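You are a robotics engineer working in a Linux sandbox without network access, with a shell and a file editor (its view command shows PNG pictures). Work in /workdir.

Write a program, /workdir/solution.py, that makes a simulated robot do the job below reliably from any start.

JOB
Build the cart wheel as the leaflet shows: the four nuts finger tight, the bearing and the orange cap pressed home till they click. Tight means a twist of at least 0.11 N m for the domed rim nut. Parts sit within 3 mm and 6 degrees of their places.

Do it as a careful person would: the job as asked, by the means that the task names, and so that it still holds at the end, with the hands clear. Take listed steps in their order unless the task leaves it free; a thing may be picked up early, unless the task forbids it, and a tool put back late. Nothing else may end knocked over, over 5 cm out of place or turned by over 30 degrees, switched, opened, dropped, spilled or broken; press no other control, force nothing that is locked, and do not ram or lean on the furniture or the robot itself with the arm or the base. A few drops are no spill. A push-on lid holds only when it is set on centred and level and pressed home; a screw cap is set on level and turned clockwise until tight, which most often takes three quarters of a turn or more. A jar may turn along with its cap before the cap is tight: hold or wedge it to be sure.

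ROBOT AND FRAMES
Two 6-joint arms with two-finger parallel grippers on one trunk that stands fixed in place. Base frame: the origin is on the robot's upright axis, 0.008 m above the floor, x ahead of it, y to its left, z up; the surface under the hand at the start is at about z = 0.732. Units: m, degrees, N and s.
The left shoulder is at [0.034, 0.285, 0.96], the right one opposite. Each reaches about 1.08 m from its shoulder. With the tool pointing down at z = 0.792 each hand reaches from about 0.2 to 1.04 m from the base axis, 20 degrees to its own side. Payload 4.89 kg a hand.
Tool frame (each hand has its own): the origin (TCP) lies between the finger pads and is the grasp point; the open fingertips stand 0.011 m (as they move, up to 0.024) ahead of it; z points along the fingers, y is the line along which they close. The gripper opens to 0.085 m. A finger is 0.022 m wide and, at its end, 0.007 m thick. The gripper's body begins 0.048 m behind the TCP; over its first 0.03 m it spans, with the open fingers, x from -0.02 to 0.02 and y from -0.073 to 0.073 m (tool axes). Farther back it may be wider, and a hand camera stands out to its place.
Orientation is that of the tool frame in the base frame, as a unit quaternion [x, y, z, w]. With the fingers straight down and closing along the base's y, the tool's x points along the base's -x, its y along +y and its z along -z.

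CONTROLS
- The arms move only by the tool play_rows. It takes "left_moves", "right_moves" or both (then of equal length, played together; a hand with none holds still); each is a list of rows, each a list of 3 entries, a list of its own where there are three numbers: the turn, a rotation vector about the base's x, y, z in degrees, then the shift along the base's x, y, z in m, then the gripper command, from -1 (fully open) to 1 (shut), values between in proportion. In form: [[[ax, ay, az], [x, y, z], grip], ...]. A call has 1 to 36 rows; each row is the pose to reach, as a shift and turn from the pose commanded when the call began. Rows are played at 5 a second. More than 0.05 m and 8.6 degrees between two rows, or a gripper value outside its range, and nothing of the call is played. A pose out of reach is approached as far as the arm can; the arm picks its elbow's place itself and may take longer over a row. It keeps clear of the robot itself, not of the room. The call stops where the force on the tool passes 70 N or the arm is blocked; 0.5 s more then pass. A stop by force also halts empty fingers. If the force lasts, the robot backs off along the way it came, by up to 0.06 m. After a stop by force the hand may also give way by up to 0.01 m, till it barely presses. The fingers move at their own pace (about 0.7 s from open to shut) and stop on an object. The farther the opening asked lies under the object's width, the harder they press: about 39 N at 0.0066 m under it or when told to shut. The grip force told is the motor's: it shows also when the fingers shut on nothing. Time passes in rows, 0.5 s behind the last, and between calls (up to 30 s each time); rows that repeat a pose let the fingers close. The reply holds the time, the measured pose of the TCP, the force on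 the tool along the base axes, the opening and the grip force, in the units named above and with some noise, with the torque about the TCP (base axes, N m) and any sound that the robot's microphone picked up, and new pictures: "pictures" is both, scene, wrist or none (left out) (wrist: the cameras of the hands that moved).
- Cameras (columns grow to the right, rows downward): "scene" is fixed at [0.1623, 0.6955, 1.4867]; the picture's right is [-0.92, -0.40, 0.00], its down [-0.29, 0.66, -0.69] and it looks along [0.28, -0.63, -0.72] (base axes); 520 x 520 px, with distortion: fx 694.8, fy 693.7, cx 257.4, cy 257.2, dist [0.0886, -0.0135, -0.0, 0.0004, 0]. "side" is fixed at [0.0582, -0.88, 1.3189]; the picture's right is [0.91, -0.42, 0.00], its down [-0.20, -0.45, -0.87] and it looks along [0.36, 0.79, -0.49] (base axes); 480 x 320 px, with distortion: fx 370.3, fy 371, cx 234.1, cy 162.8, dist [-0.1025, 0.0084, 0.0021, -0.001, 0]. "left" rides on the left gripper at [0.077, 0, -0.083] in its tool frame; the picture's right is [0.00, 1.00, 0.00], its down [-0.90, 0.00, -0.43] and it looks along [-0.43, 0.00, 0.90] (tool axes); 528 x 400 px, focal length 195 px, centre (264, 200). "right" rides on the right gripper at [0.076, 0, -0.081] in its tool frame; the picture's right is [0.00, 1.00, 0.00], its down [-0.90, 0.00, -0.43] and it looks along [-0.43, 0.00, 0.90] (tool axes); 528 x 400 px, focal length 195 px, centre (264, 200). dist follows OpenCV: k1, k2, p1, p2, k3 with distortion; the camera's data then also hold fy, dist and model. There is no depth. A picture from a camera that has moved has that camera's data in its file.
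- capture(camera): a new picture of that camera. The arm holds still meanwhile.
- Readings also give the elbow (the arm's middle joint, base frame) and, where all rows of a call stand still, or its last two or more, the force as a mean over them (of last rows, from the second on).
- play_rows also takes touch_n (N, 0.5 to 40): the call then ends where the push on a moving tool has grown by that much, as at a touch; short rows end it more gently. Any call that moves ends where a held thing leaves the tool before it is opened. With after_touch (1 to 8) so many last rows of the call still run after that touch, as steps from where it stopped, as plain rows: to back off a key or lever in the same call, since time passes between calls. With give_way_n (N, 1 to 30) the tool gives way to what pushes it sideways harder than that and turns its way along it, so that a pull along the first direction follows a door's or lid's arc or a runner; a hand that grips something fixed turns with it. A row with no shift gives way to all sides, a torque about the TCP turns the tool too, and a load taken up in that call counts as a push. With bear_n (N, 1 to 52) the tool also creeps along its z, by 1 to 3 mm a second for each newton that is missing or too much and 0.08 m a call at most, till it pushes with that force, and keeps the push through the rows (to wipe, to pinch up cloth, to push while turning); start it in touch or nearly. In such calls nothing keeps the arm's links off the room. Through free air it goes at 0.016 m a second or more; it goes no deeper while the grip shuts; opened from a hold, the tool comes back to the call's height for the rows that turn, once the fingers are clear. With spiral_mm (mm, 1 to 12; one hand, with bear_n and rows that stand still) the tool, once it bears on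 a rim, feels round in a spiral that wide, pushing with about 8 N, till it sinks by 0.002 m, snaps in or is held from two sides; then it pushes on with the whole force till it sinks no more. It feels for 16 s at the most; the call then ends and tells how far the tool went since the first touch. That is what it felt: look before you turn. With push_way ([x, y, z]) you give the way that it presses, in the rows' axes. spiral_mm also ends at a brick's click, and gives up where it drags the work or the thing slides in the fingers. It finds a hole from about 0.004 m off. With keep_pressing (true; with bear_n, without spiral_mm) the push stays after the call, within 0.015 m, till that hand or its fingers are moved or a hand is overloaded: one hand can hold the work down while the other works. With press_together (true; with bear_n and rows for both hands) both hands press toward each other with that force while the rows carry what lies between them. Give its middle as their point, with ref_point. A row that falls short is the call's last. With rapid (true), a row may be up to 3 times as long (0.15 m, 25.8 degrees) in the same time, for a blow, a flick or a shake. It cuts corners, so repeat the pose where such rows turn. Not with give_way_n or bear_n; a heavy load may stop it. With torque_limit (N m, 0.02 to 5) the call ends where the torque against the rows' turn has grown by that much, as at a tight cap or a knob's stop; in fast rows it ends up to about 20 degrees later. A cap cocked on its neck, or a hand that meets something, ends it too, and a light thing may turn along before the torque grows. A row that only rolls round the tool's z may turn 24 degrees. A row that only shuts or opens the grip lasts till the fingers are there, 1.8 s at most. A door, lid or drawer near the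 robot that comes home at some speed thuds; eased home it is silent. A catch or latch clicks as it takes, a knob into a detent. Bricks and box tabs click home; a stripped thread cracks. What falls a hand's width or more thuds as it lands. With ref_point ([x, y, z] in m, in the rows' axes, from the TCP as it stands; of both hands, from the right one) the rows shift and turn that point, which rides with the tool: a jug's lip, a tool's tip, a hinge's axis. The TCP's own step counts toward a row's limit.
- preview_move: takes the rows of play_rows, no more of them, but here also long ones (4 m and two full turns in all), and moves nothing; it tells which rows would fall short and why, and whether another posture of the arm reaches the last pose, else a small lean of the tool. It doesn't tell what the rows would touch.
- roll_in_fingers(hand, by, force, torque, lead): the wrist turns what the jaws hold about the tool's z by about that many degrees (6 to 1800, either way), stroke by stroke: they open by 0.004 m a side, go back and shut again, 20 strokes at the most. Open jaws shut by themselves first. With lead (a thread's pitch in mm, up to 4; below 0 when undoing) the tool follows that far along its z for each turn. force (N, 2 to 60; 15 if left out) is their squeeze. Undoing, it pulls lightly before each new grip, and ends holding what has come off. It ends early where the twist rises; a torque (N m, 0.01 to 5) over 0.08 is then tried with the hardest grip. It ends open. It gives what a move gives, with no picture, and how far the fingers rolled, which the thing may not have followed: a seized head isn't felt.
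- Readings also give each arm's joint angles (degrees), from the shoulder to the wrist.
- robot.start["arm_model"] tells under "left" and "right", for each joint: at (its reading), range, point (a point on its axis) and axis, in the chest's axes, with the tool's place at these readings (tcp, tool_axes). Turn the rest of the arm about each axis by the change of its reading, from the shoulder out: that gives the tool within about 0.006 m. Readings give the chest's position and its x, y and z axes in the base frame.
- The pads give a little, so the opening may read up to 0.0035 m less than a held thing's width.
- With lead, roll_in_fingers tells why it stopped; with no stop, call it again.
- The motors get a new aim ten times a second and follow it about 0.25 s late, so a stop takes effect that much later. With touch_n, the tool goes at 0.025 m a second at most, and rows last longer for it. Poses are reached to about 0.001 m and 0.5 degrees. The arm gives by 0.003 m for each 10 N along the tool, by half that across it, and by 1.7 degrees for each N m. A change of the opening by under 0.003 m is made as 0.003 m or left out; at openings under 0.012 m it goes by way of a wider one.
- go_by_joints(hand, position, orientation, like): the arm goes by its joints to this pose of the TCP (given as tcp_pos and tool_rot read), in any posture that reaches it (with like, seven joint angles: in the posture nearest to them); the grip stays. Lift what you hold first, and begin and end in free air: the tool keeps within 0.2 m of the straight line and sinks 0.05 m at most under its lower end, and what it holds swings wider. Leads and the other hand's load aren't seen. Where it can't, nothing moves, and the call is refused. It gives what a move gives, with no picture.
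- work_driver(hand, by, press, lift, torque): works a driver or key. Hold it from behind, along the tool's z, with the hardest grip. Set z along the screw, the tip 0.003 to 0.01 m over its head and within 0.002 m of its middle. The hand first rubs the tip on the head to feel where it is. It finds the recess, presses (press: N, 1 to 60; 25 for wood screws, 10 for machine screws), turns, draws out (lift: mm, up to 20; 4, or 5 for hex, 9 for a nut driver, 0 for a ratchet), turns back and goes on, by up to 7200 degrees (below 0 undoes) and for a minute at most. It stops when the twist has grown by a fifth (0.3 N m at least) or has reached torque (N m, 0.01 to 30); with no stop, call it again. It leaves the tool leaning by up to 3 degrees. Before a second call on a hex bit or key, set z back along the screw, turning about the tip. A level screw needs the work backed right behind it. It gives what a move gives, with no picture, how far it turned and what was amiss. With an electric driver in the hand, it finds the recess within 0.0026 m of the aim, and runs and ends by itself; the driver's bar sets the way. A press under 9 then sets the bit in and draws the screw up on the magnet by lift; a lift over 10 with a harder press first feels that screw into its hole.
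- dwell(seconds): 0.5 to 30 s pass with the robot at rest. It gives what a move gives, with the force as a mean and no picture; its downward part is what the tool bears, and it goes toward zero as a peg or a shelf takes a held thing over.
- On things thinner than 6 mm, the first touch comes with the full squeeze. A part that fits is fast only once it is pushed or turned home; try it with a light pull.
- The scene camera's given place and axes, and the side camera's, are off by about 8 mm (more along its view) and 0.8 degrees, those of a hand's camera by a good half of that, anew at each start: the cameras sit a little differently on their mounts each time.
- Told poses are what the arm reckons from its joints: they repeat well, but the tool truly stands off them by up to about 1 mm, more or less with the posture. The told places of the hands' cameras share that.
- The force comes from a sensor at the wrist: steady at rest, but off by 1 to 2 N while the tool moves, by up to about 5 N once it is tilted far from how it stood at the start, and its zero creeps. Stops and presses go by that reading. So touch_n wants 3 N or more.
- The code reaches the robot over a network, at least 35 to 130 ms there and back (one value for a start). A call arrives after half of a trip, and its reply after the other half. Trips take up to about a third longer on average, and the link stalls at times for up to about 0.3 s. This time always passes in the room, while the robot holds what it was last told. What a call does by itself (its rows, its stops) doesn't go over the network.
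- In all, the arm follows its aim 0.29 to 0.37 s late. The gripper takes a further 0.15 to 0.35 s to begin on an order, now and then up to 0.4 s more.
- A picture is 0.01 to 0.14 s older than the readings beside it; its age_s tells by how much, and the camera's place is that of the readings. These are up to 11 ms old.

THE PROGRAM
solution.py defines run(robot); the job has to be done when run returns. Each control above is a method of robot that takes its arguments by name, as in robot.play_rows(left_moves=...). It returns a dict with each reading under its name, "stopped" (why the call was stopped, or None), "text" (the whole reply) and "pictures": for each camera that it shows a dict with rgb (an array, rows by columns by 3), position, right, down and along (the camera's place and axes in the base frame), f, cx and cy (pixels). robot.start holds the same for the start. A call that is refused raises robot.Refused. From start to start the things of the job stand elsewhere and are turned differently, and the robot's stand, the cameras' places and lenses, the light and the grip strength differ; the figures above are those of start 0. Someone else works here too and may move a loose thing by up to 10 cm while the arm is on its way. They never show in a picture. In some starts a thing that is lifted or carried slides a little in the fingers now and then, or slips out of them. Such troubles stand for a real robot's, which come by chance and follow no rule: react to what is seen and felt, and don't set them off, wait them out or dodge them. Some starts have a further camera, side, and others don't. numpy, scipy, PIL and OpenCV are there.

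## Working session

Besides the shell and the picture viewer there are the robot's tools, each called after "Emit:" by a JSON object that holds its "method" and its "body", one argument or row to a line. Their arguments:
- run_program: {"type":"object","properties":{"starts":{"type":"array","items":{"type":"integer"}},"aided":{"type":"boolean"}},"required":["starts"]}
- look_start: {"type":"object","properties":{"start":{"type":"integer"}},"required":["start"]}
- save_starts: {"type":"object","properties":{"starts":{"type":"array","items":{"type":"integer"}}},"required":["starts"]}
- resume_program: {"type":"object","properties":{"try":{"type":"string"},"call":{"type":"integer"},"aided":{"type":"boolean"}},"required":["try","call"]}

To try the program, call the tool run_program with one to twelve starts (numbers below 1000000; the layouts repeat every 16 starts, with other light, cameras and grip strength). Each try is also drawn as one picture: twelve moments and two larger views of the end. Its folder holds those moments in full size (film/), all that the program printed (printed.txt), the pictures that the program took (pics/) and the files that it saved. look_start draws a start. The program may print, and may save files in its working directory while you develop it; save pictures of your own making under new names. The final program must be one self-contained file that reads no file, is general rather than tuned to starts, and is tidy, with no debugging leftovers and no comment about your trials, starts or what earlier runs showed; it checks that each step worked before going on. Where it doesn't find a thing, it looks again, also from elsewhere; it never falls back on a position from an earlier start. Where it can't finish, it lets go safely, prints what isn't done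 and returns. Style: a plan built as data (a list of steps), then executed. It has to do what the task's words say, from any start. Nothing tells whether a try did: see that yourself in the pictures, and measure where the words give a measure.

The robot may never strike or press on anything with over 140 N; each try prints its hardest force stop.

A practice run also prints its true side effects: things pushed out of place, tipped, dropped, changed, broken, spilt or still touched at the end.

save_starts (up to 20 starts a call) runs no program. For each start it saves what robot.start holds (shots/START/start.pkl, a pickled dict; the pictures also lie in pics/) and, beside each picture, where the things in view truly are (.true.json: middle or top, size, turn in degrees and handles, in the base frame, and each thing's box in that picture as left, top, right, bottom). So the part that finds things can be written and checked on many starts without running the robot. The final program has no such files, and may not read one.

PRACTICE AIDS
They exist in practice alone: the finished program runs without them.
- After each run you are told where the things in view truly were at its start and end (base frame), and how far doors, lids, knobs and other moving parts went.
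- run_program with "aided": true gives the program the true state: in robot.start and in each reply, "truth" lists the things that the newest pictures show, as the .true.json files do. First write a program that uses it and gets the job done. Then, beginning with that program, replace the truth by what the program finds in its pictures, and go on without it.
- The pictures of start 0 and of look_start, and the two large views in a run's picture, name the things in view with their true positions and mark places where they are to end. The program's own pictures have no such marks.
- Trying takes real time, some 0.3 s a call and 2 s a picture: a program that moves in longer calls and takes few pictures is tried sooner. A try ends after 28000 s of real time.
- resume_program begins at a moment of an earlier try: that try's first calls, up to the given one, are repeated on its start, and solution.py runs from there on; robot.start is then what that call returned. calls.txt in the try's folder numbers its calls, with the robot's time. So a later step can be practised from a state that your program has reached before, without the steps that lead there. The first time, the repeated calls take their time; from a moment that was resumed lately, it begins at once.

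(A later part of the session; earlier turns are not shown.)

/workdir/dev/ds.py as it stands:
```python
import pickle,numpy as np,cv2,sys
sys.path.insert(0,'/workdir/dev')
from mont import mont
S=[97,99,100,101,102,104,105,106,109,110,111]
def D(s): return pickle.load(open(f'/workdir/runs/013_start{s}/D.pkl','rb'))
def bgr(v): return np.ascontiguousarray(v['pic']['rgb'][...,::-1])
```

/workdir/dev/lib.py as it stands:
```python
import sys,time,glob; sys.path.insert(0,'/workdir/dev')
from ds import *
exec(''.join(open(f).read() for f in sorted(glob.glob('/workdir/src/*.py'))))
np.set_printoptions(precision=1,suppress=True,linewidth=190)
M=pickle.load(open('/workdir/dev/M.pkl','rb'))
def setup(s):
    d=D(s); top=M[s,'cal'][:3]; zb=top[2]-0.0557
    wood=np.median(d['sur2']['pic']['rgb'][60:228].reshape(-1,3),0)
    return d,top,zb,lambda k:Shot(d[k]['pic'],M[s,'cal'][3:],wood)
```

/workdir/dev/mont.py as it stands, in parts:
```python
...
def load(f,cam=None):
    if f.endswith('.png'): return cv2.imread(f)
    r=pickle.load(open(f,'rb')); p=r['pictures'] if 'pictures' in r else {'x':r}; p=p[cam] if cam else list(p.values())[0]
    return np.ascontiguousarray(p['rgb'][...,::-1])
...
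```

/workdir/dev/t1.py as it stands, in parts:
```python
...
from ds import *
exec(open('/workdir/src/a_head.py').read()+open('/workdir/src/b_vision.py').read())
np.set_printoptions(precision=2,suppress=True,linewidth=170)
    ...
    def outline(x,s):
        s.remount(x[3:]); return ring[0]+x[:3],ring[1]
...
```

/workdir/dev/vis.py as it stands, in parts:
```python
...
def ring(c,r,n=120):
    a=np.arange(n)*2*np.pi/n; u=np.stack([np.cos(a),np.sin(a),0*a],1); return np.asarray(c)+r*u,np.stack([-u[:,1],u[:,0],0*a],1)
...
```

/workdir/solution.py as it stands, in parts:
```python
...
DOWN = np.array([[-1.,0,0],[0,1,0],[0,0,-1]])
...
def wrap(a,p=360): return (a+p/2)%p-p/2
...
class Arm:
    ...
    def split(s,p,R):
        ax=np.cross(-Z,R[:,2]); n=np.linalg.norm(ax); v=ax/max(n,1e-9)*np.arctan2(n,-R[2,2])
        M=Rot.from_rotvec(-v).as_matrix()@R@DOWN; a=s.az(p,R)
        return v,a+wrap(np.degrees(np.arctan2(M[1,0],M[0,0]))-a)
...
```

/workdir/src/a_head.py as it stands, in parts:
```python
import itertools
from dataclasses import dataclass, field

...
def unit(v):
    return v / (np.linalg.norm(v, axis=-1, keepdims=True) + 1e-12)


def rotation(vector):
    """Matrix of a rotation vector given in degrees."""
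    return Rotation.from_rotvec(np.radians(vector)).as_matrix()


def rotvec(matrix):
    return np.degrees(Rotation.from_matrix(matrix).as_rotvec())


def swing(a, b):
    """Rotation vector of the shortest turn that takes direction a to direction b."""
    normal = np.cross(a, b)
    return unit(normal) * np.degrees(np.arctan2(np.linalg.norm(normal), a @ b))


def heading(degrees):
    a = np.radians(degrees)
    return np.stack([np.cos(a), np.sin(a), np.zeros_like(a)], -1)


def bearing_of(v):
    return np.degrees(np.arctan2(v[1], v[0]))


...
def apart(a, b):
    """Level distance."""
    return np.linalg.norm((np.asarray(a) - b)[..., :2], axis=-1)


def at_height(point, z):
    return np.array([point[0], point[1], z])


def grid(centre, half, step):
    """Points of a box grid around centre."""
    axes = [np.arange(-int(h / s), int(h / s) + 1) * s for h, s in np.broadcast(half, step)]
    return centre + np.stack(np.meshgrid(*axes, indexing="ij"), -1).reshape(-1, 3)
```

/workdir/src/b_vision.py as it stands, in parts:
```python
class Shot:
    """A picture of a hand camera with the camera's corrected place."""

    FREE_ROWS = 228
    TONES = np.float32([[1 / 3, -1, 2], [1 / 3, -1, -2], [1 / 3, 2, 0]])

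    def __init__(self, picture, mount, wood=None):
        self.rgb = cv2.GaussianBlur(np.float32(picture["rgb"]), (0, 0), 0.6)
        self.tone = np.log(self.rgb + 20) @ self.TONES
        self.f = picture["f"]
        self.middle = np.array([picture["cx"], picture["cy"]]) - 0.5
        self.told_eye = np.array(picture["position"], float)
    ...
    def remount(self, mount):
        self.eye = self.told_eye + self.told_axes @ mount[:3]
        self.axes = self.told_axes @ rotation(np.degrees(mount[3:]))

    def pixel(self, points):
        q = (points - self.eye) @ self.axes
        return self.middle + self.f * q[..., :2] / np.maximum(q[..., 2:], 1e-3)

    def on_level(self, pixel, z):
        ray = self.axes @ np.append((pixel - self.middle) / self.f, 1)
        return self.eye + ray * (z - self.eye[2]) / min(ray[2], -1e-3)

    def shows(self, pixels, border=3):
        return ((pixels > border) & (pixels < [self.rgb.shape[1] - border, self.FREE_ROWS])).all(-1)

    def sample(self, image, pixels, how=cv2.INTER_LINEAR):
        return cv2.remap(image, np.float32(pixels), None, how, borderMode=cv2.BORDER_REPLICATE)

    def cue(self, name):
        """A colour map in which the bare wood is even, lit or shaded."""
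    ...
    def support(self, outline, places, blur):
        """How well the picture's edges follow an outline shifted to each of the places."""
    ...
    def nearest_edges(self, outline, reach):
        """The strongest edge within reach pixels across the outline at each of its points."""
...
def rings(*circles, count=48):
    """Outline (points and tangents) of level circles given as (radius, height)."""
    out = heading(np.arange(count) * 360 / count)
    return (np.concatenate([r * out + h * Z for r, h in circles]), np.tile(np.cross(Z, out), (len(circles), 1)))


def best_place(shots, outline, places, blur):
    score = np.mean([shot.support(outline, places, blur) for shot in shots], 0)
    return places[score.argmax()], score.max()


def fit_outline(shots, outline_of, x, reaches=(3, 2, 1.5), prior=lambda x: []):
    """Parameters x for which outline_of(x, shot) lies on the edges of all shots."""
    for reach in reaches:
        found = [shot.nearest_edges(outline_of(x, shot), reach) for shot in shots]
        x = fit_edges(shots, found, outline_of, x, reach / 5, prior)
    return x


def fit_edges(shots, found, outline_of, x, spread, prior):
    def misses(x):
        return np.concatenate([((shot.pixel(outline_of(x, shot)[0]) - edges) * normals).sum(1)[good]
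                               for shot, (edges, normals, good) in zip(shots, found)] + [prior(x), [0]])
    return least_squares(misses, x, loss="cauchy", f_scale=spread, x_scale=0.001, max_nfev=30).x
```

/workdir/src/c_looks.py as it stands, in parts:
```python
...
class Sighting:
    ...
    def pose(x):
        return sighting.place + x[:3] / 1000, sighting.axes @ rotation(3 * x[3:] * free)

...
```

```bash
cd /workdir; ls src; cat > src/d_arm.py <<'E'


class Trouble(Exception):
    """Something did not work out; the step may be tried again."""


class Slipped(Trouble):
    """A held part has left the fingers."""


FULL_OPENING = 0.085
CAMERA = np.array([0.076, 0.0, -0.082])


def fingertip(opening):
    """How far the fingertips stand ahead of the TCP."""
    return np.sqrt(0.0575 ** 2 - (opening / 2 - 0.0055) ** 2) - 0.033


def hand_points(opening, shut_to=None):
    """Points on the outside of the hand (tool frame), with the room its fingers sweep as they shut."""
    half, inner = opening / 2, (shut_to or opening) / 2
    end = fingertip(2 * inner)
    patches = [(-0.011, 0.011, inner, half + 0.007, end), (-0.011, 0.011, half, half + 0.011, end - 0.018),
               (-0.014, 0.014, half, half + 0.018, end - 0.035), (-0.02, 0.02, half, half + 0.031, end - 0.052),
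               (-0.02, 0.02, 0, 0.063 + 0.12 * opening, -0.05), (-0.04, 0.1, 0, 0.036, -0.074),
               (-0.054, -0.04, 0, 0.025, -0.088), (-0.06, 0.06, 0.06, 0.06, -0.2)]
    return np.array([(x, side * y, z) for x0, x1, y0, y1, z in patches for side in (-1, 1)
                     for x in np.linspace(x0, x1, int((x1 - x0) / 0.015) + 2)
                     for y in np.linspace(y0, y1, int((y1 - y0) / 0.015) + 2)])


class Arm:
    """One arm, moved through poses that are given in the base frame as (place, axes)."""

    def __init__(self, robot, side):
        self.robot, self.side = robot, side
        self.base = np.array(robot.start["arm_model"][side]["point"][0])
        self.mount, self.wood, self.load = np.zeros(6), None, None
        self.read(robot.start)
        self.aim, self.opening = (self.place, self.axes), min(self.width, FULL_OPENING)

    def read(self, reply):
        self.reply = reply
        self.place, self.force, self.torque, self.width, self.squeeze = (
            np.array(reply[f"{self.side}_{name}"])
            for name in ("tcp_pos", "wrist_force", "wrist_torque", "grip_width", "grasp_force"))
        self.axes = Rotation.from_quat(reply[f"{self.side}_tool_rot"]).as_matrix()

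    def facing(self, place, axes=DOWN):
        """Heading of the arm's plane with the tool at this pose."""
        wrist = place - 0.242 * axes[:, 2]
        offset = np.degrees(np.arcsin(min(1, 0.134 / apart(wrist, self.base))))
        return bearing_of(wrist - self.base) + np.sign(self.base[1]) * offset

    def lean_and_roll(self, place, axes):
        """The tool's lean from straight down, and its roll from the middle of the wrist's range."""
        lean = swing(-Z, axes[:, 2])
        return lean, wrap(bearing_of(-rotation(-lean) @ axes[:, 0]) - self.facing(place, axes))

    def line(self, start, end, step, turn):
        """Poses from start to end that keep the wrist's roll inside its range."""
        (lean0, roll0), (lean1, roll1) = self.lean_and_roll(*start), self.lean_and_roll(*end)
        yaw0, yaw1 = roll0 + self.facing(*start), roll1 + self.facing(*end)
        count = int(max(np.linalg.norm(end[0] - start[0]) / step,
                        (np.linalg.norm(lean1 - lean0) + abs(yaw1 - yaw0)) / turn)) + 1
        return [(start[0] + k * (end[0] - start[0]),
                 rotation(lean0 + k * (lean1 - lean0)) @ rotation((yaw0 + k * (yaw1 - yaw0)) * Z) @ DOWN)
                for k in np.arange(1, count + 1) / count]

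    def rows(self, poses):
        grip = float(np.clip(1 - 2 * self.opening / FULL_OPENING, -1, 1))
        return {f"{self.side}_moves": [[rotvec(axes @ self.aim[1].T).tolist(), (place - self.aim[0]).tolist(), grip]
                                       for place, axes in poses]}

    def reaches(self, poses):
        way = []
        for start, end in zip([self.aim] + poses, poses):
            way += self.line(start, end, 0.25, 60)
        try:
            return "every row is in reach" in self.robot.preview_move(**self.rows(way))["text"]
        except self.robot.Refused:
            return False

    def play(self, poses, **options):
        """Go through the poses; tells whether the call was stopped."""
        stopped = None
        while poses and not stopped:
            batch, poses = poses[:36], poses[36:]
            self.read(self.robot.play_rows(**self.rows(batch), **options))
            stopped = self.reply["stopped"]
            give = 0.004 + 0.0003 * np.linalg.norm(self.force)
            short = "out of reach" in self.reply["text"] or np.linalg.norm(self.place - batch[-1][0]) > give
            self.aim = (self.place, self.axes) if stopped or short or "bear_n" in options else batch[-1]
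            if self.load and not self.holds(self.load.part.kind):
                raise Slipped(f"the {self.load.part.kind.name} slipped out of the fingers")
            if short and not stopped and "bear_n" not in options:
                raise Trouble(f"the {self.side} hand fell short of its aim")
        return bool(stopped)

    def glide(self, poses, **options):
        """Go through free air and come to rest; the next move makes up for what is then amiss."""
        if self.play(poses + poses[-1:] * 2, rapid=True, **options):
            raise Trouble(f"the {self.side} hand was stopped on its way")
        self.aim = self.place, self.axes

    def move(self, place, axes=None, step=0.02, turn=8, **options):
        return self.play(self.line(self.aim, (place, self.aim[1] if axes is None else axes), step, turn), **options)

    def rise(self, by, step=0.02):
        self.move(self.aim[0] + by * Z, step=step)

    def lower(self, place, axes, beyond=0.004, force=4):
        """Go down to place, and slowly a little beyond, until the tool touches; tells whether it did."""
        near, poses = self.aim, []
        if near[0][2] > place[2] + 0.003:
            near = place + 0.002 * Z, axes
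            poses = self.line(self.aim, near, 0.004, 4)
        return self.play(poses + self.line(near, (place - beyond * Z, axes), 0.0015, 4), touch_n=force)

    def grip(self, opening):
        self.opening = opening
        self.play([self.aim])

    def holds(self, kind):
        return kind.widths[0] < self.width < kind.widths[1] and self.squeeze > 4

    def let_go(self, opening):
        self.load = None
        self.grip(opening)

    def shot(self):
        """The hand camera's picture from the last move."""
        return Shot(self.reply["pictures"][self.side], self.mount, self.wood)
E
python3 - <<'E'
import pickle
d=pickle.load(open('/workdir/shots/0/start.pkl','rb')); print(list(d.keys()), list(d['pictures']))
for s in range(16):
    d=pickle.load(open(f'/workdir/shots/{s}/start.pkl','rb')); print(d['left_tcp_pos'],d['right_tcp_pos'],end=' ; ')
E
grep -h -i -E "snap|sank|spiral|held from" runs/01[12]*/printed.txt | cut -c1-600 | head -5; sed -n '/^def run/,$p' runs/012_start0/solution.py | head -40
```

```text
a_head.py
b_vision.py
c_looks.py
['stopped', 'text', 't', 'left_tcp_pos', 'left_tool_rot', 'left_wrist_force', 'left_wrist_torque', 'left_grip_width', 'left_grasp_force', 'left_joint angles', 'left_elbow', 'right_tcp_pos', 'right_tool_rot', 'right_wrist_force', 'right_wrist_torque', 'right_grip_width', 'right_grasp_force', 'right_joint angles', 'right_elbow', 'chest position', 'chest axes', 'pictures', 'arm_model'] ['scene', 'right', 'left', 'side']
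[0.6103, 0.176, 1.0283] [0.6336, -0.4452, 1.0151] ; [0.589, 0.2156, 1.1225] [0.5583, -0.3741, 1.0577] ; [0.545, 0.1309, 1.0512] [0.4823, -0.3502, 1.084] ; [0.5288, 0.1854, 1.0843] [0.6136, -0.3318, 1.0703] ; [0.4742, -0.0201, 1.1021] [0.5074, -0.5, 1.0508] ; [0.608, 0.2572, 1.0704] [0.6357, -0.1886, 1.0527] ; [0.568, 0.4152, 1.0806] [0.5281, -0.1874, 1.1182] ; [0.5902, 0.1724, 1.0971] [0.6408, -0.3035, 1.1158] ; [0.6181, 0.231, 1.0591] [0.6376, -0.4434, 1.0473] ; [0.5467, 0.1239, 1.0911] [0.5606, -0.377, 1.1247] ; [0.5355, 0.166, 1.1081] [0.6006, -0.2902, 1.061] ; [0.5292, 0.1843, 1.1084] [0.5391, -0.3439, 1.0403] ; [0.5375, 0.1593, 1.0849] [0.6102, -0.3235, 1.1054] ; [0.6972, 0.3813, 1.0621] [0.5321, -0.1742, 1.1103] ; [0.5475, 0.1225, 1.0971] [0.6034, -0.4201, 1.1268] ; [0.5937, 0.3067, 1.0408] [0.5762, -0.2113, 1.0581] ; spiral t 393.6 p [ 0.3861 -0.0551  0.8375] F [1.1 0.4 0.4] T [-0.01  0.1   0.03] w 0.0128 gf 38.8 ['the right tool went since the first touch: [-0.0003, -0.0003, -0.0025]', 'stops so far: 2, the hardest at 100 N', 'stopped in row 5 (right hand): it sank and bears again, or is held from two sides; the commanded pose is now the measured one']
press t 315.9 p [ 0.4236 -0.0147  0.8452] F [-3.9 -1.5 19. ] T [-0.11  0.2   0.  ] w 0.0228 gf 5.1 ['heard: snap']
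def run(robot):
    L=Arm(robot,'left'); A=Arm(robot,'right')
    zb=0.7438; c=np.array([0.4236,-0.0154,zb]); ry=-88; top=0.0588
    for k,(n,yaw,a) in enumerate([([0.34,-0.358,zb],-19,ry+45)]):
        R=rot(Z,yaw+90)@DOWN; hold=np.array([-0.0045,0,tip(0.015)+0.0005])
        p=np.array(n)-R@hold
        A.over(p+[0,0,0.015],R,w=0.03); A.go(p,step=0.003,touch_n=4); A.go(w=0)
        st=c+rot(Z,ry)@[0.062,0,top]
        R=DOWN
        for i in range(5): R=rot(Z,A.az(st-0.024*R[:,2],R)-90)@rot(Y,76)@DOWN
        foot=np.array([-0.013,0,tip(0.015)-0.006])
        A.go(A.cp+[0,0,0.11])
        A.go(st-R@foot+[0,0,0.05],R); A.go(st-R@foot+[0,0,0.008])
        A.go(st-R@foot-[0,0,0.003],step=0.001,touch_n=3)
        A.go(w=0.026); A.go(A.cp+[0,0,0.04]); A.go(st+[0,0,0.055],DOWN,hold=1); t=near(A.pic(f'n{k}c'),'nut',st)
        p=np.array(t['centre']); p[2]=zb+top+tip(0.013)+0.001
        A.go(p+[0,0,0.02],rot(Z,wrap(t['yaw']+90,60)-90)@DOWN); A.go(p,step=0.004,touch_n=4); A.go(w=0)
        sp=c+rot(Z,a)@[0.054,0,0.0711+0.001+tip(0.013)]
        A.over(sp+[0,0,0.003],rot(Z,A.az(sp,DOWN)+160)@DOWN,z=sp[2]+0.012)
        A.go(sp-[0,0,0.008],step=0.001,touch_n=3); brief(A,'on stud'); print((A.p-sp)*1000)
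        if A.p[2]>sp[2]-0.0015: A.go(hold=4,bear_n=6,spiral_mm=2); brief(A,'spiral'); print((A.p-sp)*1000)
        for j in range(7):
            try: turn(A,-300,-0.00104,23.9 if j<4 else 50,torque_limit=0.1,rapid=j>=4)
            except robot.Refused as e: print('refused',e); turn(A,-300,-0.00104,25,torque_limit=0.1,rapid=True)
            brief(A,'turn')
            A.g=grip_of(0.021); turn(A,0.001,0,1); t0=A.r['t']
            try: turn(A,300,0,60,rapid=True)
            except robot.Refused as e: print('refused',e); turn(A,300,0,25,rapid=True)
            t1=A.r['t']; A.g=1; turn(A,0.001,0,1); print('  ',t0,t1,A.r['t'],A.w,A.q[-1])
        print(near(A.pic('e'),'nut',A.p))
        turn(A,-45,0,10,torque_limit=0.1)
        for j in range(14):
            turn(A,-3,0,3); print(A.q[-1],A.T[2],end='; ')
            if abs(A.T[2])>0.22: break
        print(near(A.pic('e'),'nut',A.p))
        A.sync(); A.go(w=0.022); A.go(A.cp+[0,0,0.04])
    p=np.array([0.558,-0.4,zb+0.042-0.009+tip(0.022)])
    A.over(p,DOWN,w=0.04); A.go(w=0); brief(A,'tube')
    h=p[2]-zb
    A.over(c+[0,0,0.078+h],z=zb+0.1+h); A.pic('t0'); A.go(c+[0,0,0.075+tip(0.022)],step=0.004,touch_n=3); brief(A,'tube in'); print(near(A.pic('t1'),'tube',c))
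```

```bash
cd /workdir; cat > src/c_looks.py <<'E'


@dataclass(frozen=True)
class Kind:
    """A part of the kit: its size, and how it is gripped (fingertips over its foot, openings)."""
    name: str
    radius: float
    height: float
    tips: float
    widths: tuple
    opening: float
    shut: float = 0.0


TYRE = Kind("tyre", 0.125, 0.053, 0.023, (0.044, 0.057), 0.075)
PLATE = Kind("face plate", 0.086, 0.014, 0.0045, (0.044, 0.05), 0.06)
WASHER = Kind("washer", 0.0115, 0.0022, 0.0, (0.0203, 0.024), 0.028, 0.0192)
NUT = Kind("nut", 0.0066, 0.017, 0.002, (0.0105, 0.0205), 0.023)
TUBE = Kind("spacer tube", 0.011, 0.042, 0.03, (0.019, 0.049), 0.032)
BEARING = Kind("bearing", 0.02, 0.013, 0.006, (0.033, 0.042), 0.05)
CAP = Kind("cap", 0.0235, 0.012, 0.004, (0.041, 0.05), 0.057)

BOARD_HALF, BOARD_THICKNESS, PEG_SEAT = np.array([0.16, 0.425]), 0.012, 0.009
DRUM_RADIUS, DRUM_TOP, PLATE_TOP, HUB_TOP = 0.0727, 0.0557, 0.0588, 0.076
STUD_CIRCLE, STUD_TOP, THREAD_PITCH = 0.054, 0.0711, 0.00125
TYRE_BORE = 0.074


@dataclass(eq=False)
class Part:
    """A part as it rests: the point under its middle, and its axes (x along it if it lies)."""
    kind: Kind
    foot: np.ndarray
    axes: np.ndarray
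    lying: bool = False
    score: float = 0.0

    def points(self):
        radius, height = self.kind.radius, self.kind.height
        if self.lying:
            local = np.array(list(itertools.product((-height / 2, height / 2), (-radius, radius), (0, 2 * radius))))
        else:
            local = rings((radius, 0), (radius, height), count=24)[0]
        return self.foot + local @ self.axes.T

    def lean(self):
        return np.linalg.norm(swing(Z, self.axes[:, 2]))


@dataclass(frozen=True)
class Look:
    """How a small part shows from above in one stance: a pattern (over x, y in mm) in a colour map."""
    kind: Kind
    lying: bool
    cue: str
    height: float
    extent: int
    enough: float
    pattern: callable
    turns: range = range(1)
    may_lean: bool = False

    @functools.lru_cache(None)
    def template(self, turn=0):
        """The pattern at 1 mm a pixel, and the pixels of it that count."""
        size = 2 * self.extent + 1
        x, y = (np.mgrid[:4 * size, :4 * size] + 0.5) / 4 - size / 2
        c, s, _ = heading(turn)
        fine = np.float32(self.pattern(c * x + s * y, c * y - s * x, np.hypot(x, y)))
        image = cv2.GaussianBlur(cv2.resize(fine, (size, size), interpolation=cv2.INTER_AREA), (0, 0), 0.8)
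        used = cv2.dilate(np.float32(abs(image) > 0.15), cv2.getStructuringElement(cv2.MORPH_ELLIPSE, (9, 9)))
        image = (image - image[used > 0].mean()) * used
        return image / np.linalg.norm(image), used


LOOKS = (
    Look(NUT, True, "grey", 0.0125, 15, 0.72, lambda x, y, r: (abs(y) < 4) & (r < 8.8), range(0, 180, 20)),
    Look(NUT, False, "grey", 0.016, 13, 0.7, lambda x, y, r: (r < 4.4) + 0.3 * (r < 7)),
    Look(TUBE, True, "grey", 0.021, 29, 0.78, lambda x, y, r: (abs(x) < 21) & (abs(y) < 8), range(0, 180, 15), True),
    Look(TUBE, False, "grey", 0.042, 16, 0.65, lambda x, y, r: (r > 8.3) & (r < 11)),
    Look(WASHER, False, "brass", 0.0022, 17, 0.6, lambda x, y, r: (r < 11.7) - 0.6 * (r < 4.3)),
    Look(BEARING, False, "red", 0.013, 25, 0.65, lambda x, y, r: (abs(r - 13) < 2) - 0.25 * (abs(r - 14) < 6),
         may_lean=True),
    Look(CAP, False, "red", 0.0075, 30, 0.8, lambda x, y, r: r < 24, may_lean=True),
)
FAINT = 0.035


def top_view(shots, cue, centre, half):
    """A colour map of the level through centre at 1 mm a pixel, blended from the shots."""
    rows, columns = np.ceil(np.broadcast_to(half, 2) * 1000).astype(int)
    points = centre + np.mgrid[-rows:rows + 1, -columns:columns + 1, :1].T[0].swapaxes(0, 1) / 1000
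    total, count = 0, 0
    for shot in shots:
        pixels = shot.pixel(points)
        seen = shot.shows(pixels)
        total, count = total + (seen + 1e-3) * shot.sample(shot.cue(cue), pixels), count + seen + 1e-3
    return np.float32(total / count), points, count > 0.5


def spot(shots, look, centre, half):
    """Places on the level through centre where a part may rest."""
    image, points, seen = top_view(shots, look.cue, centre + look.height * Z, half + look.extent / 1000)
    scores = []
    for turn in look.turns:
        template, used = look.template(turn)
        spread = cv2.filter2D(image ** 2, -1, used) - cv2.filter2D(image, -1, used) ** 2 / used.sum()
        scores.append(cv2.filter2D(image, -1, template) / np.sqrt(abs(spread) + used.sum() * FAINT ** 2))
    best, turns = np.max(scores, 0) * seen, np.argmax(scores, 0)
    inside = (abs(points - centre)[..., :2] <= half).all(-1)
    peaks = (best == cv2.dilate(best, np.ones((17, 17)))) & (best > 0.75 * look.enough) & inside
    return [Part(look.kind, points[i, j] - look.height * Z, rotation(look.turns[turns[i, j]] * Z), look.lying, best[i, j])
            for i, j in np.argwhere(peaks)]


def refine(shots, look, part):
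    """The place and lie for which the part's pattern fits all shots best."""
    template, used = look.template()
    pattern = template[used > 0]
    local = np.pad(np.argwhere(used > 0) - look.extent, ((0, 0), (0, 1))) / 1000
    free = np.array([look.may_lean and not look.lying, look.may_lean, look.lying])
    top = part.foot + look.height * part.axes[:, 2]
    shots = [shot for shot in shots if shot.shows(shot.pixel(top + local @ part.axes.T)).mean() > 0.9]
    if len(shots) < 2:
        return replace(part, score=0)

    def pose(x):
        return top + x[:3] / 1000, part.axes @ rotation(3 * x[3:] * free)

    def samples(x):
        place, axes = pose(x)
        values = np.array([map_coordinates(shot.cue(look.cue), shot.pixel(place + local @ axes.T).T[::-1], float, 1, "nearest")
                           for shot in shots])
        values -= values.mean(1, keepdims=True)
        return values / np.sqrt((values ** 2).sum(1, keepdims=True) + len(local) * FAINT ** 2)

    def misses(x):
        return np.append(samples(x) - pattern, x * 0.002)

    def slopes(x):
        return np.array([misses(x + step) - misses(x - step) for step in 0.2 * np.eye(6)]).T / 0.4

    x = least_squares(misses, np.zeros(6), slopes, max_nfev=20, ftol=1e-4).x
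    place, axes = pose(x)
    if look.kind is NUT and look.lying and dome_lead(shots, place, axes) < 0:
        axes = axes @ rotation(180 * Z)
    return Part(look.kind, place - look.height * axes[:, 2], axes, look.lying, (samples(x) @ pattern).mean())


def dome_lead(shots, top, axes):
    """Above zero if a lying nut's dome is at its x end: the flat is evenly lit, the dome is not."""
    strip = top + grid(0, (0.0071, 0.0021, 0), 0.0005).reshape(29, -1, 3) @ axes.T
    lead = 0
    for shot in shots:
        light = shot.sample(shot.cue("light"), shot.pixel(strip))
        uneven = (light - light[11:18].mean(0)) ** 2
        lead += np.log((np.sqrt(uneven[21:28].mean()) + 0.005) / (np.sqrt(uneven[1:8].mean()) + 0.005))
    return lead


def distinct(parts):
    """Of sightings that overlap, the best."""
    kept = []
    for part in sorted(parts, key=lambda part: -part.score):
        if all(apart(part.foot, other.foot) > 0.008 + max(part.kind.radius, other.kind.radius) for other in kept):
            kept.append(part)
    return kept


def placed(outline, foot, axes):
    return foot + outline[0] @ axes.T, outline[1] @ axes.T


DRUM_OUTLINE = rings((DRUM_RADIUS, DRUM_TOP), count=90)
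RIM_OUTLINE = rings((DRUM_RADIUS, DRUM_TOP), (0.019, HUB_TOP), count=24)
OUTLINES = {TYRE: rings((TYRE.radius, 0.046), (TYRE_BORE, 0.002), count=36),
            PLATE: rings((PLATE.radius, 0.0026), (0.024, PLATE.height), count=36)}


def stud_outline(centre, turn, shot):
    """The flanks of the four studs as a camera sees them."""
    studs = centre + STUD_CIRCLE * heading(turn + 90 * np.arange(4))
    flanks = 0.004 * unit(np.cross(Z, studs - shot.eye))
    points = np.concatenate([studs + side * flanks + h * Z for side in (-1, 1) for h in np.linspace(0.06, 0.07, 5)])
    return points, np.tile(Z, (len(points), 1))


def hole_outline(plate, turn):
    points, tangents = rings((0.0045, 0.0026), count=12)
    holes = STUD_CIRCLE * heading(turn + 90 * np.arange(4))
    return placed(((holes[:, None] + points).reshape(-1, 3), np.tile(tangents, (4, 1))), plate.foot, plate.axes)


def best_turn(shots, outline_of):
    """The turn, within a quarter, at which a fourfold outline fits."""
    turn = max(range(90), key=lambda turn: sum(shot.support(outline_of(turn, shot), np.zeros((1, 3)), 1)[0] for shot in shots))
    return np.degrees(fit_outline(shots, lambda x, shot: outline_of(np.degrees(x[0]), shot), np.radians([turn]), (2, 1.5))[0])


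def fit_round(shots, kind, near, half):
    """The tyre or the plate within half of near, with its lean."""
    foot, _ = best_place(shots, OUTLINES[kind], grid(near, (half, half, 0.013), (0.004, 0.004, 0.006)), 2)

    def outline_of(x, shot):
        return placed(OUTLINES[kind], x[:3], rotation(np.degrees([x[3], x[4], 0])))

    x = fit_outline(shots, outline_of, np.append(foot, [0, 0]), (4, 3, 2, 1.5), lambda x: x[3:] * 10)
    score = np.mean([shot.support(outline_of(x, shot), np.zeros((1, 3)), 1) for shot in shots])
    return Part(kind, x[:3], rotation(np.degrees([x[3], x[4], 0])), score=score)


def fit_mount(shots, centre):
    """The rim's foot and the camera's true seat, from views of the drum's edge from all round."""
    found = []
    for shot in shots:
        seen_at, _ = best_place([shot], RIM_OUTLINE, grid(centre, 0.024 * np.ones(3), 0.002), 1.5)
        seen_at = fit_outline([shot], lambda x, _: placed(DRUM_OUTLINE, x, np.eye(3)), seen_at)
        found.append(shot.nearest_edges(placed(DRUM_OUTLINE, seen_at, np.eye(3)), 1.5))

    def outline_of(x, shot):
        shot.remount(x[3:])
        return placed(DRUM_OUTLINE, x[:3], np.eye(3))

    def prior(x):
        return x[3:] / 0.04

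    x = fit_edges(shots, found, outline_of, np.append(centre, np.zeros(6)), 3, prior)
    x = fit_outline(shots, outline_of, x, prior=prior)
    if min(shot.support(outline_of(x, shot), np.zeros((1, 3)), 1)[0] for shot in shots) < 0.25:
        raise Trouble("the rim's edge does not fit the pictures")
    return x[:3], x[3:]
E
python3 - <<'E'
s=open('/workdir/src/a_head.py').read()
s=s.replace("import itertools\nfrom dataclasses import dataclass, field","import functools\nimport itertools\nfrom dataclasses import dataclass, replace")
s=s.replace("def bearing_of","def angle_of")
open('/workdir/src/a_head.py','w').write(s)
s=open('/workdir/src/d_arm.py').read().replace("bearing_of","angle_of"); open('/workdir/src/d_arm.py','w').write(s)
s=open('/workdir/src/b_vision.py').read()
s=s.replace("FREE_ROWS = 228","FREE_ROWS = 218")
s=s.replace('''    score = np.mean([shot.support(outline, places, blur) for shot in shots], 0)
''','''    """Where the outline fits best; of several shots, two have to agree."""
    scores = np.sort([shot.support(outline, places, blur) for shot in shots], 0)[-2:]
    score = 0.7 * scores[0] + 0.3 * scores[-1]
''')
open('/workdir/src/b_vision.py','w').write(s)
E
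cat > dev/t6.py <<'E'
from lib import *
def true(d,name,tags=None):
    for k,v in d.items():
        if k!='prev' and (tags is None or k in tags):
            for t in v['truth']:
                if t['name'].endswith(name): return t
for s in S:
    d,top,zb,sh=setup(s); t0=time.time(); r=true(d,'wheel rim'); c=at_height(r['centre'],r['centre'][2]-0.038)
    shots=[Shot(d[f'cal{k}']['pic'],np.zeros(6)) for k in range(4)]
    c1,m=fit_mount(shots,c+0.008)
    turn=best_turn(shots,lambda t,x:stud_outline(c1,t,x))
    print(s,(c1-c)*1e3,'stud %.1f'%wrap(turn-r['yaw']-45,90),end=' ')
    ov=[sh('over0'),sh('over1')]
    p,sc=best_place(ov,OUTLINES[PLATE],grid(c1+[0,-0.28,0],(0.25,0.22,0),0.004),2); t=true(d,'plate',['over0']); print('plate',apart(p,t['centre']).round(3),round(sc,2),end=' ')
    ks=[k for k in d if k.startswith('plate')]; t=true(d,'plate',ks[1:]); shots=[sh(k) for k in ks]
    P=fit_round(shots,PLATE,p,0.02); turn=best_turn(shots,lambda t,x:hole_outline(P,t))
    print((P.foot-at_height(t['centre'],zb))*1e3,'%.1f %.2f %.1f'%(P.lean(),P.score,wrap(turn-t['yaw']-45,90)),end=' ')
    L=lambda k:Shot(d[k]['pic'],M[s,'lcal'][3:]); t=true(d,'tyre',['tyre0'])
    p,sc=best_place([L('overL'),sh('over1')],OUTLINES[TYRE],grid(c1+[0,0.33,0],(0.25,0.22,0),0.005),2); print('tyre',apart(p,t['centre']).round(3),round(sc,2),end=' ')
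    P=fit_round([L('overL'),L('tyre0'),L('tyre1')],TYRE,p,0.02); print((P.foot-at_height(t['centre'],zb))*1e3,'%.1f %.2f'%(P.lean(),P.score),round(time.time()-t0,1))
E
cd dev; python3 t6.py
```

```text
97 [-0.2  0.3 -0.3] stud -0.6 plate 0.002 0.55 [ 0.3 -0.1 -0.3] 0.2 0.64 -0.6 tyre 0.003 0.49 [ 1.6  1.1 -2.4] 2.8 0.71 1.5
99 [ 0.  -0.  -0.3] stud -0.6 plate 0.258 0.16 [-238.   118.   -12.1] 0.0 0.00 19.0 tyre 0.048 0.28 [-19.1  -5.9   1.3] 1.2 0.21 1.3
100 [-0.5  0.2  0.1] stud 0.1 plate 0.003 0.54 [-0.3  0.5 -0.2] 0.4 0.64 0.3 tyre 0.006 0.57 [ 1.7  0.2 -1.8] 1.7 0.66 1.3
101 [-0.3 -0.1 -0.2] stud -0.6 plate 0.003 0.51 [-0.4 -0.1 -0.2] 0.2 0.68 -0.4 tyre 0.003 0.37 [ 0.9  1.  -6.5] 1.1 0.74 1.4
102 [ 0.1 -0.2  0.4] stud -0.4 plate 0.001 0.52 [ 0.1  0.7 -0.5] 0.3 0.64 -0.5 tyre 0.005 0.5 [ 2.1  0.5 -2.6] 3.8 0.74 1.4
104 [-0.2 -0.5  0.1] stud 0.7 plate 0.003 0.56 [-0.4  0.6 -0.2] 0.3 0.65 0.5 tyre 0.002 0.47 [ 1.6 -0.9 -1.6] 2.0 0.66 1.4
105 [-0.  -0.2  0.7] stud -0.1 plate 0.001 0.55 [ 34.5 103.  -12.1] 1.9 0.07 2.9 tyre 0.002 0.36 [ 1.7 -1.  -3. ] 3.3 0.73 1.4
106 [ 0.3 -0.4  0.9] stud -0.5 plate 0.001 0.52 [ 0.6  0.2 -0.3] 0.1 0.64 -0.4 tyre 0.001 0.49 [ 0.5 -0.6 -3.5] 3.3 0.71 1.4
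109 [-0.1  0.6  0.4] stud -0.3 plate 0.0 0.48 [ 0.5  0.6 -0.5] 0.2 0.67 0.3 tyre 0.003 0.37 [ 0.4  0.5 -6.8] 1.8 0.69 1.4
110 [ 0.   0.4 -0.2] stud 0.6 plate 0.003 0.53 [ 0.2  0.2 -0.2] 0.4 0.62 0.2 tyre 0.002 0.52 [ 2.1  0.2 -0.8] 1.6 0.68 1.4
111 [-0.8  0.3 -0.4] stud 0.5 plate 0.002 0.53 [-0.9  0.7  0.2] 0.1 0.68 0.4 tyre 0.001 0.24 [ 0.1  0.3 -5.8] 1.5 0.67 1.4
```

```bash
cd /workdir; cat > dev/t7.py <<'E'
from lib import *
R=[[],[]]
for s in S:
    d,top,zb,sh=setup(s)
    t=[t for t in d['tyre0']['truth'] if 'tyre' in t['name']][0]; c=at_height(t['centre'],zb)
    for k in('overL','tyre0','tyre1'):
        x=Shot(d[k]['pic'],M[s,'lcal'][3:])
        for j,(r,h) in enumerate([(0.125,0.046),(0.074,0.002)]):
            o=placed(rings((r,h),count=60),c,np.eye(3)); e,n,g=x.nearest_edges(o,4)
            for ee,P in zip(e[g],o[0][g]):
                q=x.on_level(ee,zb+h); u=unit((P-c)*[1,1,0]); R[j].append((((q-x.eye)@u)/(x.eye[2]-q[2]),(apart(q,c)-r)*1e3))
for j in(0,1):
    a=np.array(R[j]); print([(round(lo,1),round(float(np.median(a[(a[:,0]>lo)&(a[:,0]<lo+.1),1])),1)) for lo in np.arange(-0.2,0.7,0.1).tolist() if ((a[:,0]>lo)&(a[:,0]<lo+.1)).sum()>5])
E
cd dev; python3 t7.py
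```

```text
[(-0.2, 2.3), (-0.1, 0.8), (0.0, -0.6), (0.1, -1.3), (0.2, -2.0), (0.3, -2.4), (0.4, -3.0), (0.5, -3.4), (0.6, -3.4)]
[(-0.2, -4.6), (-0.1, -0.7), (0.0, 0.8), (0.1, 1.1), (0.2, 1.4), (0.3, 1.4), (0.4, 1.5), (0.5, 1.5), (0.6, 1.8)]
```

```bash
cd /workdir; sed -i 's/rings((TYRE.radius, 0.046), (TYRE_BORE, 0.002), count=36)/rings((0.1245, 0.0405), (0.0751, 0.003), count=36)/' src/c_looks.py; (cd dev; python3 t6.py | sed 's/.*tyre//')
cat > src/e_bench.py <<'E'


class Bench:
    """What is known of the board, the wheel on it and the loose parts around it."""

    def __init__(self, centre):
        self.centre, self.stud_turn = centre, 45.0
        self.board, self.board_axes = centre, np.eye(3)
        self.loose, self.pegs, self.fitted = [], [], []

    def on_board(self, x, y, z=0.0):
        return self.board + self.board_axes @ [x, y, z]

    def in_board(self, points):
        return (points - self.board) @ self.board_axes

    def stud(self, index):
        return self.centre + STUD_CIRCLE * heading(self.stud_turn + 90 * index)

    def levels(self, point, within):
        """Heights of the surfaces that reach to within this distance of a point, the highest first."""
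        beyond_board = (abs(self.in_board(point)[:2]) - BOARD_HALF).max()
        beyond_wheel = apart(point, self.centre) - (TYRE.radius if TYRE in self.fitted else DRUM_RADIUS)
        heights = ((PLATE_TOP - 0.001, beyond_wheel < within), (0, beyond_board < within and beyond_wheel > -within),
                   (-BOARD_THICKNESS, beyond_board > -within))
        return [self.board[2] + height for height, there in heights if there]

    def may_hold(self, part):
        """Whether a loose part can be at this place: not on the leaflet, in a bigger part or on its seat."""
        x, y, z = self.in_board(part.foot)
        on_leaflet = x > 0.2 and abs(y) < 0.35 and part.kind in (CAP, BEARING)
        hidden = any(apart(part.foot, big.foot) < big.kind.radius + 0.003 for big in self.loose if big.kind is PLATE)
        seats = [(self.centre, 0.03)] + [(self.stud(k), 0.006) for k in range(4)]
        in_wheel = z < 0.03 and apart(part.foot, self.centre) < PLATE.radius
        return x > -0.3 and not (on_leaflet or hidden or in_wheel or any(apart(part.foot, p) < r for p, r in seats))

    def obstacles(self, but=None):
        """Rounded blocks in the board's frame: x, y, half length, half width, rounding, top."""
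        blocks = [(0, 0, 2, 2, 0, -BOARD_THICKNESS - 0.001), (0, 0, *BOARD_HALF, 0, -0.001)]
        blocks += [(0.6, 0, 0.41 - 0.015 * k, 0.35, 0, 0.04 * (k + 1)) for k in range(7)]
        posts = [(self.centre, PLATE.radius, 0.004), (self.centre, 0.025, HUB_TOP + 0.006),
                 (self.centre, TYRE.radius if TYRE in self.fitted else DRUM_RADIUS, DRUM_TOP - 0.001)]
        posts += [(self.stud(k), 0.008, 0.078) for k in range(4)] + [(peg, 0.007, 0.017) for peg in self.pegs]
        posts = [post for post in posts if but is None or apart(post[0], but.foot) > 0.004]
        for part in self.loose:
            if part is not but:
                points = part.points() - part.foot
                posts.append((part.foot, apart(points, 0).max(), points[:, 2].max()))
        for foot, radius, height in posts:
            x, y, z = self.in_board(foot)
            blocks.append((x, y, 0, 0, radius, z + height))
        return np.array(blocks)

    def gaps(self, points, blocks):
        """For each point and block: how far the point is beside it, and how far under its top."""
        local = self.in_board(points)[:, None]
        beside = np.linalg.norm(np.maximum(abs(local[..., :2] - blocks[:, :2]) - blocks[:, 2:4], 0), axis=2)
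        return beside - blocks[:, 4], blocks[:, 5] - local[..., 2]

    def room(self, points, blocks):
        """The least level gap between the points and whatever stands higher than they."""
        beside, under = self.gaps(points, blocks)
        return beside[under > 0].min(initial=1.0)

    def safe_height(self, body, place, axes, blocks):
        """The lowest height of the TCP at which the body keeps well clear of all."""
        beside, under = self.gaps(place + body @ axes.T, blocks)
        return place[2] + under[beside < 0.025].max() + 0.014
E
cat > src/f_job.py <<'E'


@dataclass
class Grasp:
    """A pose of the hand on a part. A rough one serves only to bring the part into the open."""
    part: Part
    place: np.ndarray
    axes: np.ndarray
    opening: float
    rough: bool = False

    def carried(self):
        """The part's points in the tool frame."""
        return (self.part.points() - self.place) @ self.axes

    def pose_for(self, foot, turn):
        """The hand's pose that has the part's foot at this place, the part turned by this matrix."""
        return foot + turn @ (self.place - self.part.foot), turn @ self.axes

    def levelled(self, spin):
        return rotation(spin * Z) @ rotation(swing(self.part.axes[:, 2], Z))


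FINGERS_DOWN = np.diag([1.0, -1.0, -1.0])
HIGH, CRUISE = 1.08, 0.052
STANDING_TILT, TIGHT = 65, 0.2


class Job:
    def __init__(self, robot):
        self.left, self.right = Arm(robot, "left"), Arm(robot, "right")
        self.bench, self.overview, self.left_offset = None, [], None

    # Getting about

    def body(self, arm):
        points = hand_points(float(arm.width) if arm.load else arm.opening)
        return np.vstack([points, arm.load.carried()]) if arm.load else points

    def lifted(self, arm, place, axes, cruise=CRUISE):
        """The pose, raised till the hand and its load are clear of everything."""
        body, bench = self.body(arm), self.bench
        lowest = max(bench.safe_height(body, place, axes, bench.obstacles()), bench.board[2] + cruise - (body @ axes[2]).min())
        return at_height(place, max(place[2], lowest)), axes

    def travel(self, arm, place, axes, via=(), **options):
        """Up, over whatever lies between, and down to the pose."""
        step, turn = (0.035, 14) if arm.load else (0.05, 22)
        stations = [arm.aim, *via, (place, axes)]
        way = [arm.aim] + [pose for start, end in zip(stations, stations[1:]) for pose in arm.line(start, end, step, turn)]
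        heights = np.array([self.lifted(arm, *pose, cruise=0.025 if arm.load else CRUISE)[0][2] for pose in way])
        for i, j in itertools.combinations(range(len(way)), 2):
            heights[i:j + 1] = np.maximum(heights[i:j + 1], np.linspace(heights[i], heights[j], j - i + 1))
        way = [(at_height(p, z), a) for (p, a), z in zip(way, heights)]
        poses = arm.line(arm.aim, way[0], step, turn) + way[:1] if heights[0] > arm.aim[0][2] + 0.004 else []
        for start, end in zip(way, way[1:]):
            poses += arm.line(start, end, 1.5 * step, 25)
        if heights[-1] > place[2] + 1e-4:
            poses += way[-1:] + arm.line(way[-1], (place, axes), 0.025, turn)
        arm.glide(poses, **options)

    def settle_at(self, arm, place, axes, via=()):
        self.travel(arm, place, axes, via)
        arm.glide([(place, axes)])

    def withdraw(self, arm):
        """Take the hand up and to its own side."""
        arm.rise(max(0.01, HIGH - arm.aim[0][2]) if self.bench is None else 0.03, step=0.04)
        pose = np.array([0.5, 1.15 * arm.base[1], HIGH]), DOWN
        if self.bench is None:
            arm.glide(arm.line(arm.aim, pose, 0.05, 22))
        else:
            self.travel(arm, *pose)

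    def cheapest(self, arm, options, purpose):
        """Of (cost, poses, choice), the cheapest choice whose poses the arm reaches."""
        failed = []
        for _, poses, choice in sorted(options, key=lambda option: option[0]):
            wrist = poses[-1][0] - 0.242 * poses[-1][1][:, 2]
            alike = sum(np.linalg.norm(wrist - other) < 0.02 for other in failed)
            if alike < 2 and all(abs(arm.lean_and_roll(*pose)[1]) < 170 for pose in poses):
                if arm.reaches([(at_height(arm.aim[0], max(arm.aim[0][2], poses[0][0][2])), arm.aim[1]), *poses]):
                    return choice
                failed.append(wrist)
        raise Trouble(f"the {arm.side} hand finds no way to {purpose}")

    # Looking

    def view_poses(self, arm, point, height, spread):
        """Poses with the camera over a point: one straight above it, or three in a ring."""
        options, roll_now, facing = [], arm.lean_and_roll(*arm.aim)[1], arm.facing(point)
        for roll, pitch in itertools.product(range(-135, 136, 45), (0, 20)):
            ahead = heading(facing + roll)
            axes = rotation(pitch * np.cross(Z, ahead)) @ rotation((facing + roll) * Z) @ DOWN
            eyes = point + height * (Z - 0.09 * ahead) + spread * heading(facing + roll + np.array([90, 210, 330]))
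            wanted = [eye - axes @ CAMERA for eye in eyes[:3 if spread else 1]]
            poses = [self.lifted(arm, place, axes) for place in wanted]
            raised = max(pose[0][2] - place[2] for pose, place in zip(poses, wanted))
            options.append((raised * 4000 + pitch * 8 + abs(roll - roll_now) + abs(roll) / 2, poses, poses))
        return self.cheapest(arm, options, "look there")

    def views(self, arm, point, height=0.14, spread=0.032):
        shots = []
        for pose in self.view_poses(arm, point, height, spread):
            self.travel(arm, *pose, pictures="wrist")
            shots.append(arm.shot())
        return shots

    def inspect(self, point, half=0.045):
        """Look closely at a place, and note the small parts that rest there."""
        bench, arm = self.bench, self.right
        shots = self.views(arm, at_height(point, bench.levels(point, 0.01)[0]))
        found = []
        for level, look in itertools.product(bench.levels(point, half), LOOKS):
            for guess in spot(shots, look, at_height(point, level + 0.004), half):
                part = refine(shots, look, guess)
                rests = any(-0.005 < part.foot[2] - z < 0.015 for z in bench.levels(part.foot, 0.025))
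                if part.score > look.enough and rests and bench.may_hold(part):
                    found.append(self.grounded(part))
        before = [part for part in bench.loose if part.kind not in OUTLINES and abs(part.foot - point)[:2].max() < half - 0.008]
        found = distinct(found)
        for part, old in itertools.product(found, bench.loose):
            if part.kind is old.kind and apart(part.foot, old.foot) < 0.012:
                before.append(old)
                if part.kind in (WASHER, NUT) and not (part.lying or old.lying):
                    part.axes = old.axes
        bench.loose = [part for part in bench.loose if part not in before] + found
        return found

    def grounded(self, part):
        """The part set flat on the surface under it, unless it plainly leans."""
        levels = self.bench.levels(part.foot, 0.008)
        if part.kind is WASHER:
            levels.append(self.bench.board[2] + PEG_SEAT)
        level = min(levels, key=lambda z: abs(z - part.foot[2]))
        if part.lean() > 9:
            return part
        return replace(part, foot=at_height(part.foot, level), axes=rotation(angle_of(part.axes[:, 0]) * Z))

    def survey(self, spots):
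        """Look down on these places of the board's frame, and note what seems to lie there."""
        bench, arm, found = self.bench, self.right, []
        for x, y in spots:
            try:
                shot, = self.views(arm, bench.on_board(x, y), 0.22, 0)
            except Trouble:
                continue
            below = bench.on_board(x, y, -BOARD_THICKNESS / 2)
            for look in LOOKS:
                for part in spot([shot], look, below, 0.15):
                    pixel = shot.pixel(part.foot + look.height * Z)
                    level = bench.levels(part.foot, 1e-6)[0] + PEG_SEAT / 2 * (look.kind is WASHER)
                    part.foot = shot.on_level(pixel, level + look.height) - look.height * Z
                    if part.score > 0.9 * look.enough and shot.shows(pixel, 12) and bench.may_hold(part):
                        found.append(part)
        known = [part for part in bench.loose if part.kind not in OUTLINES]
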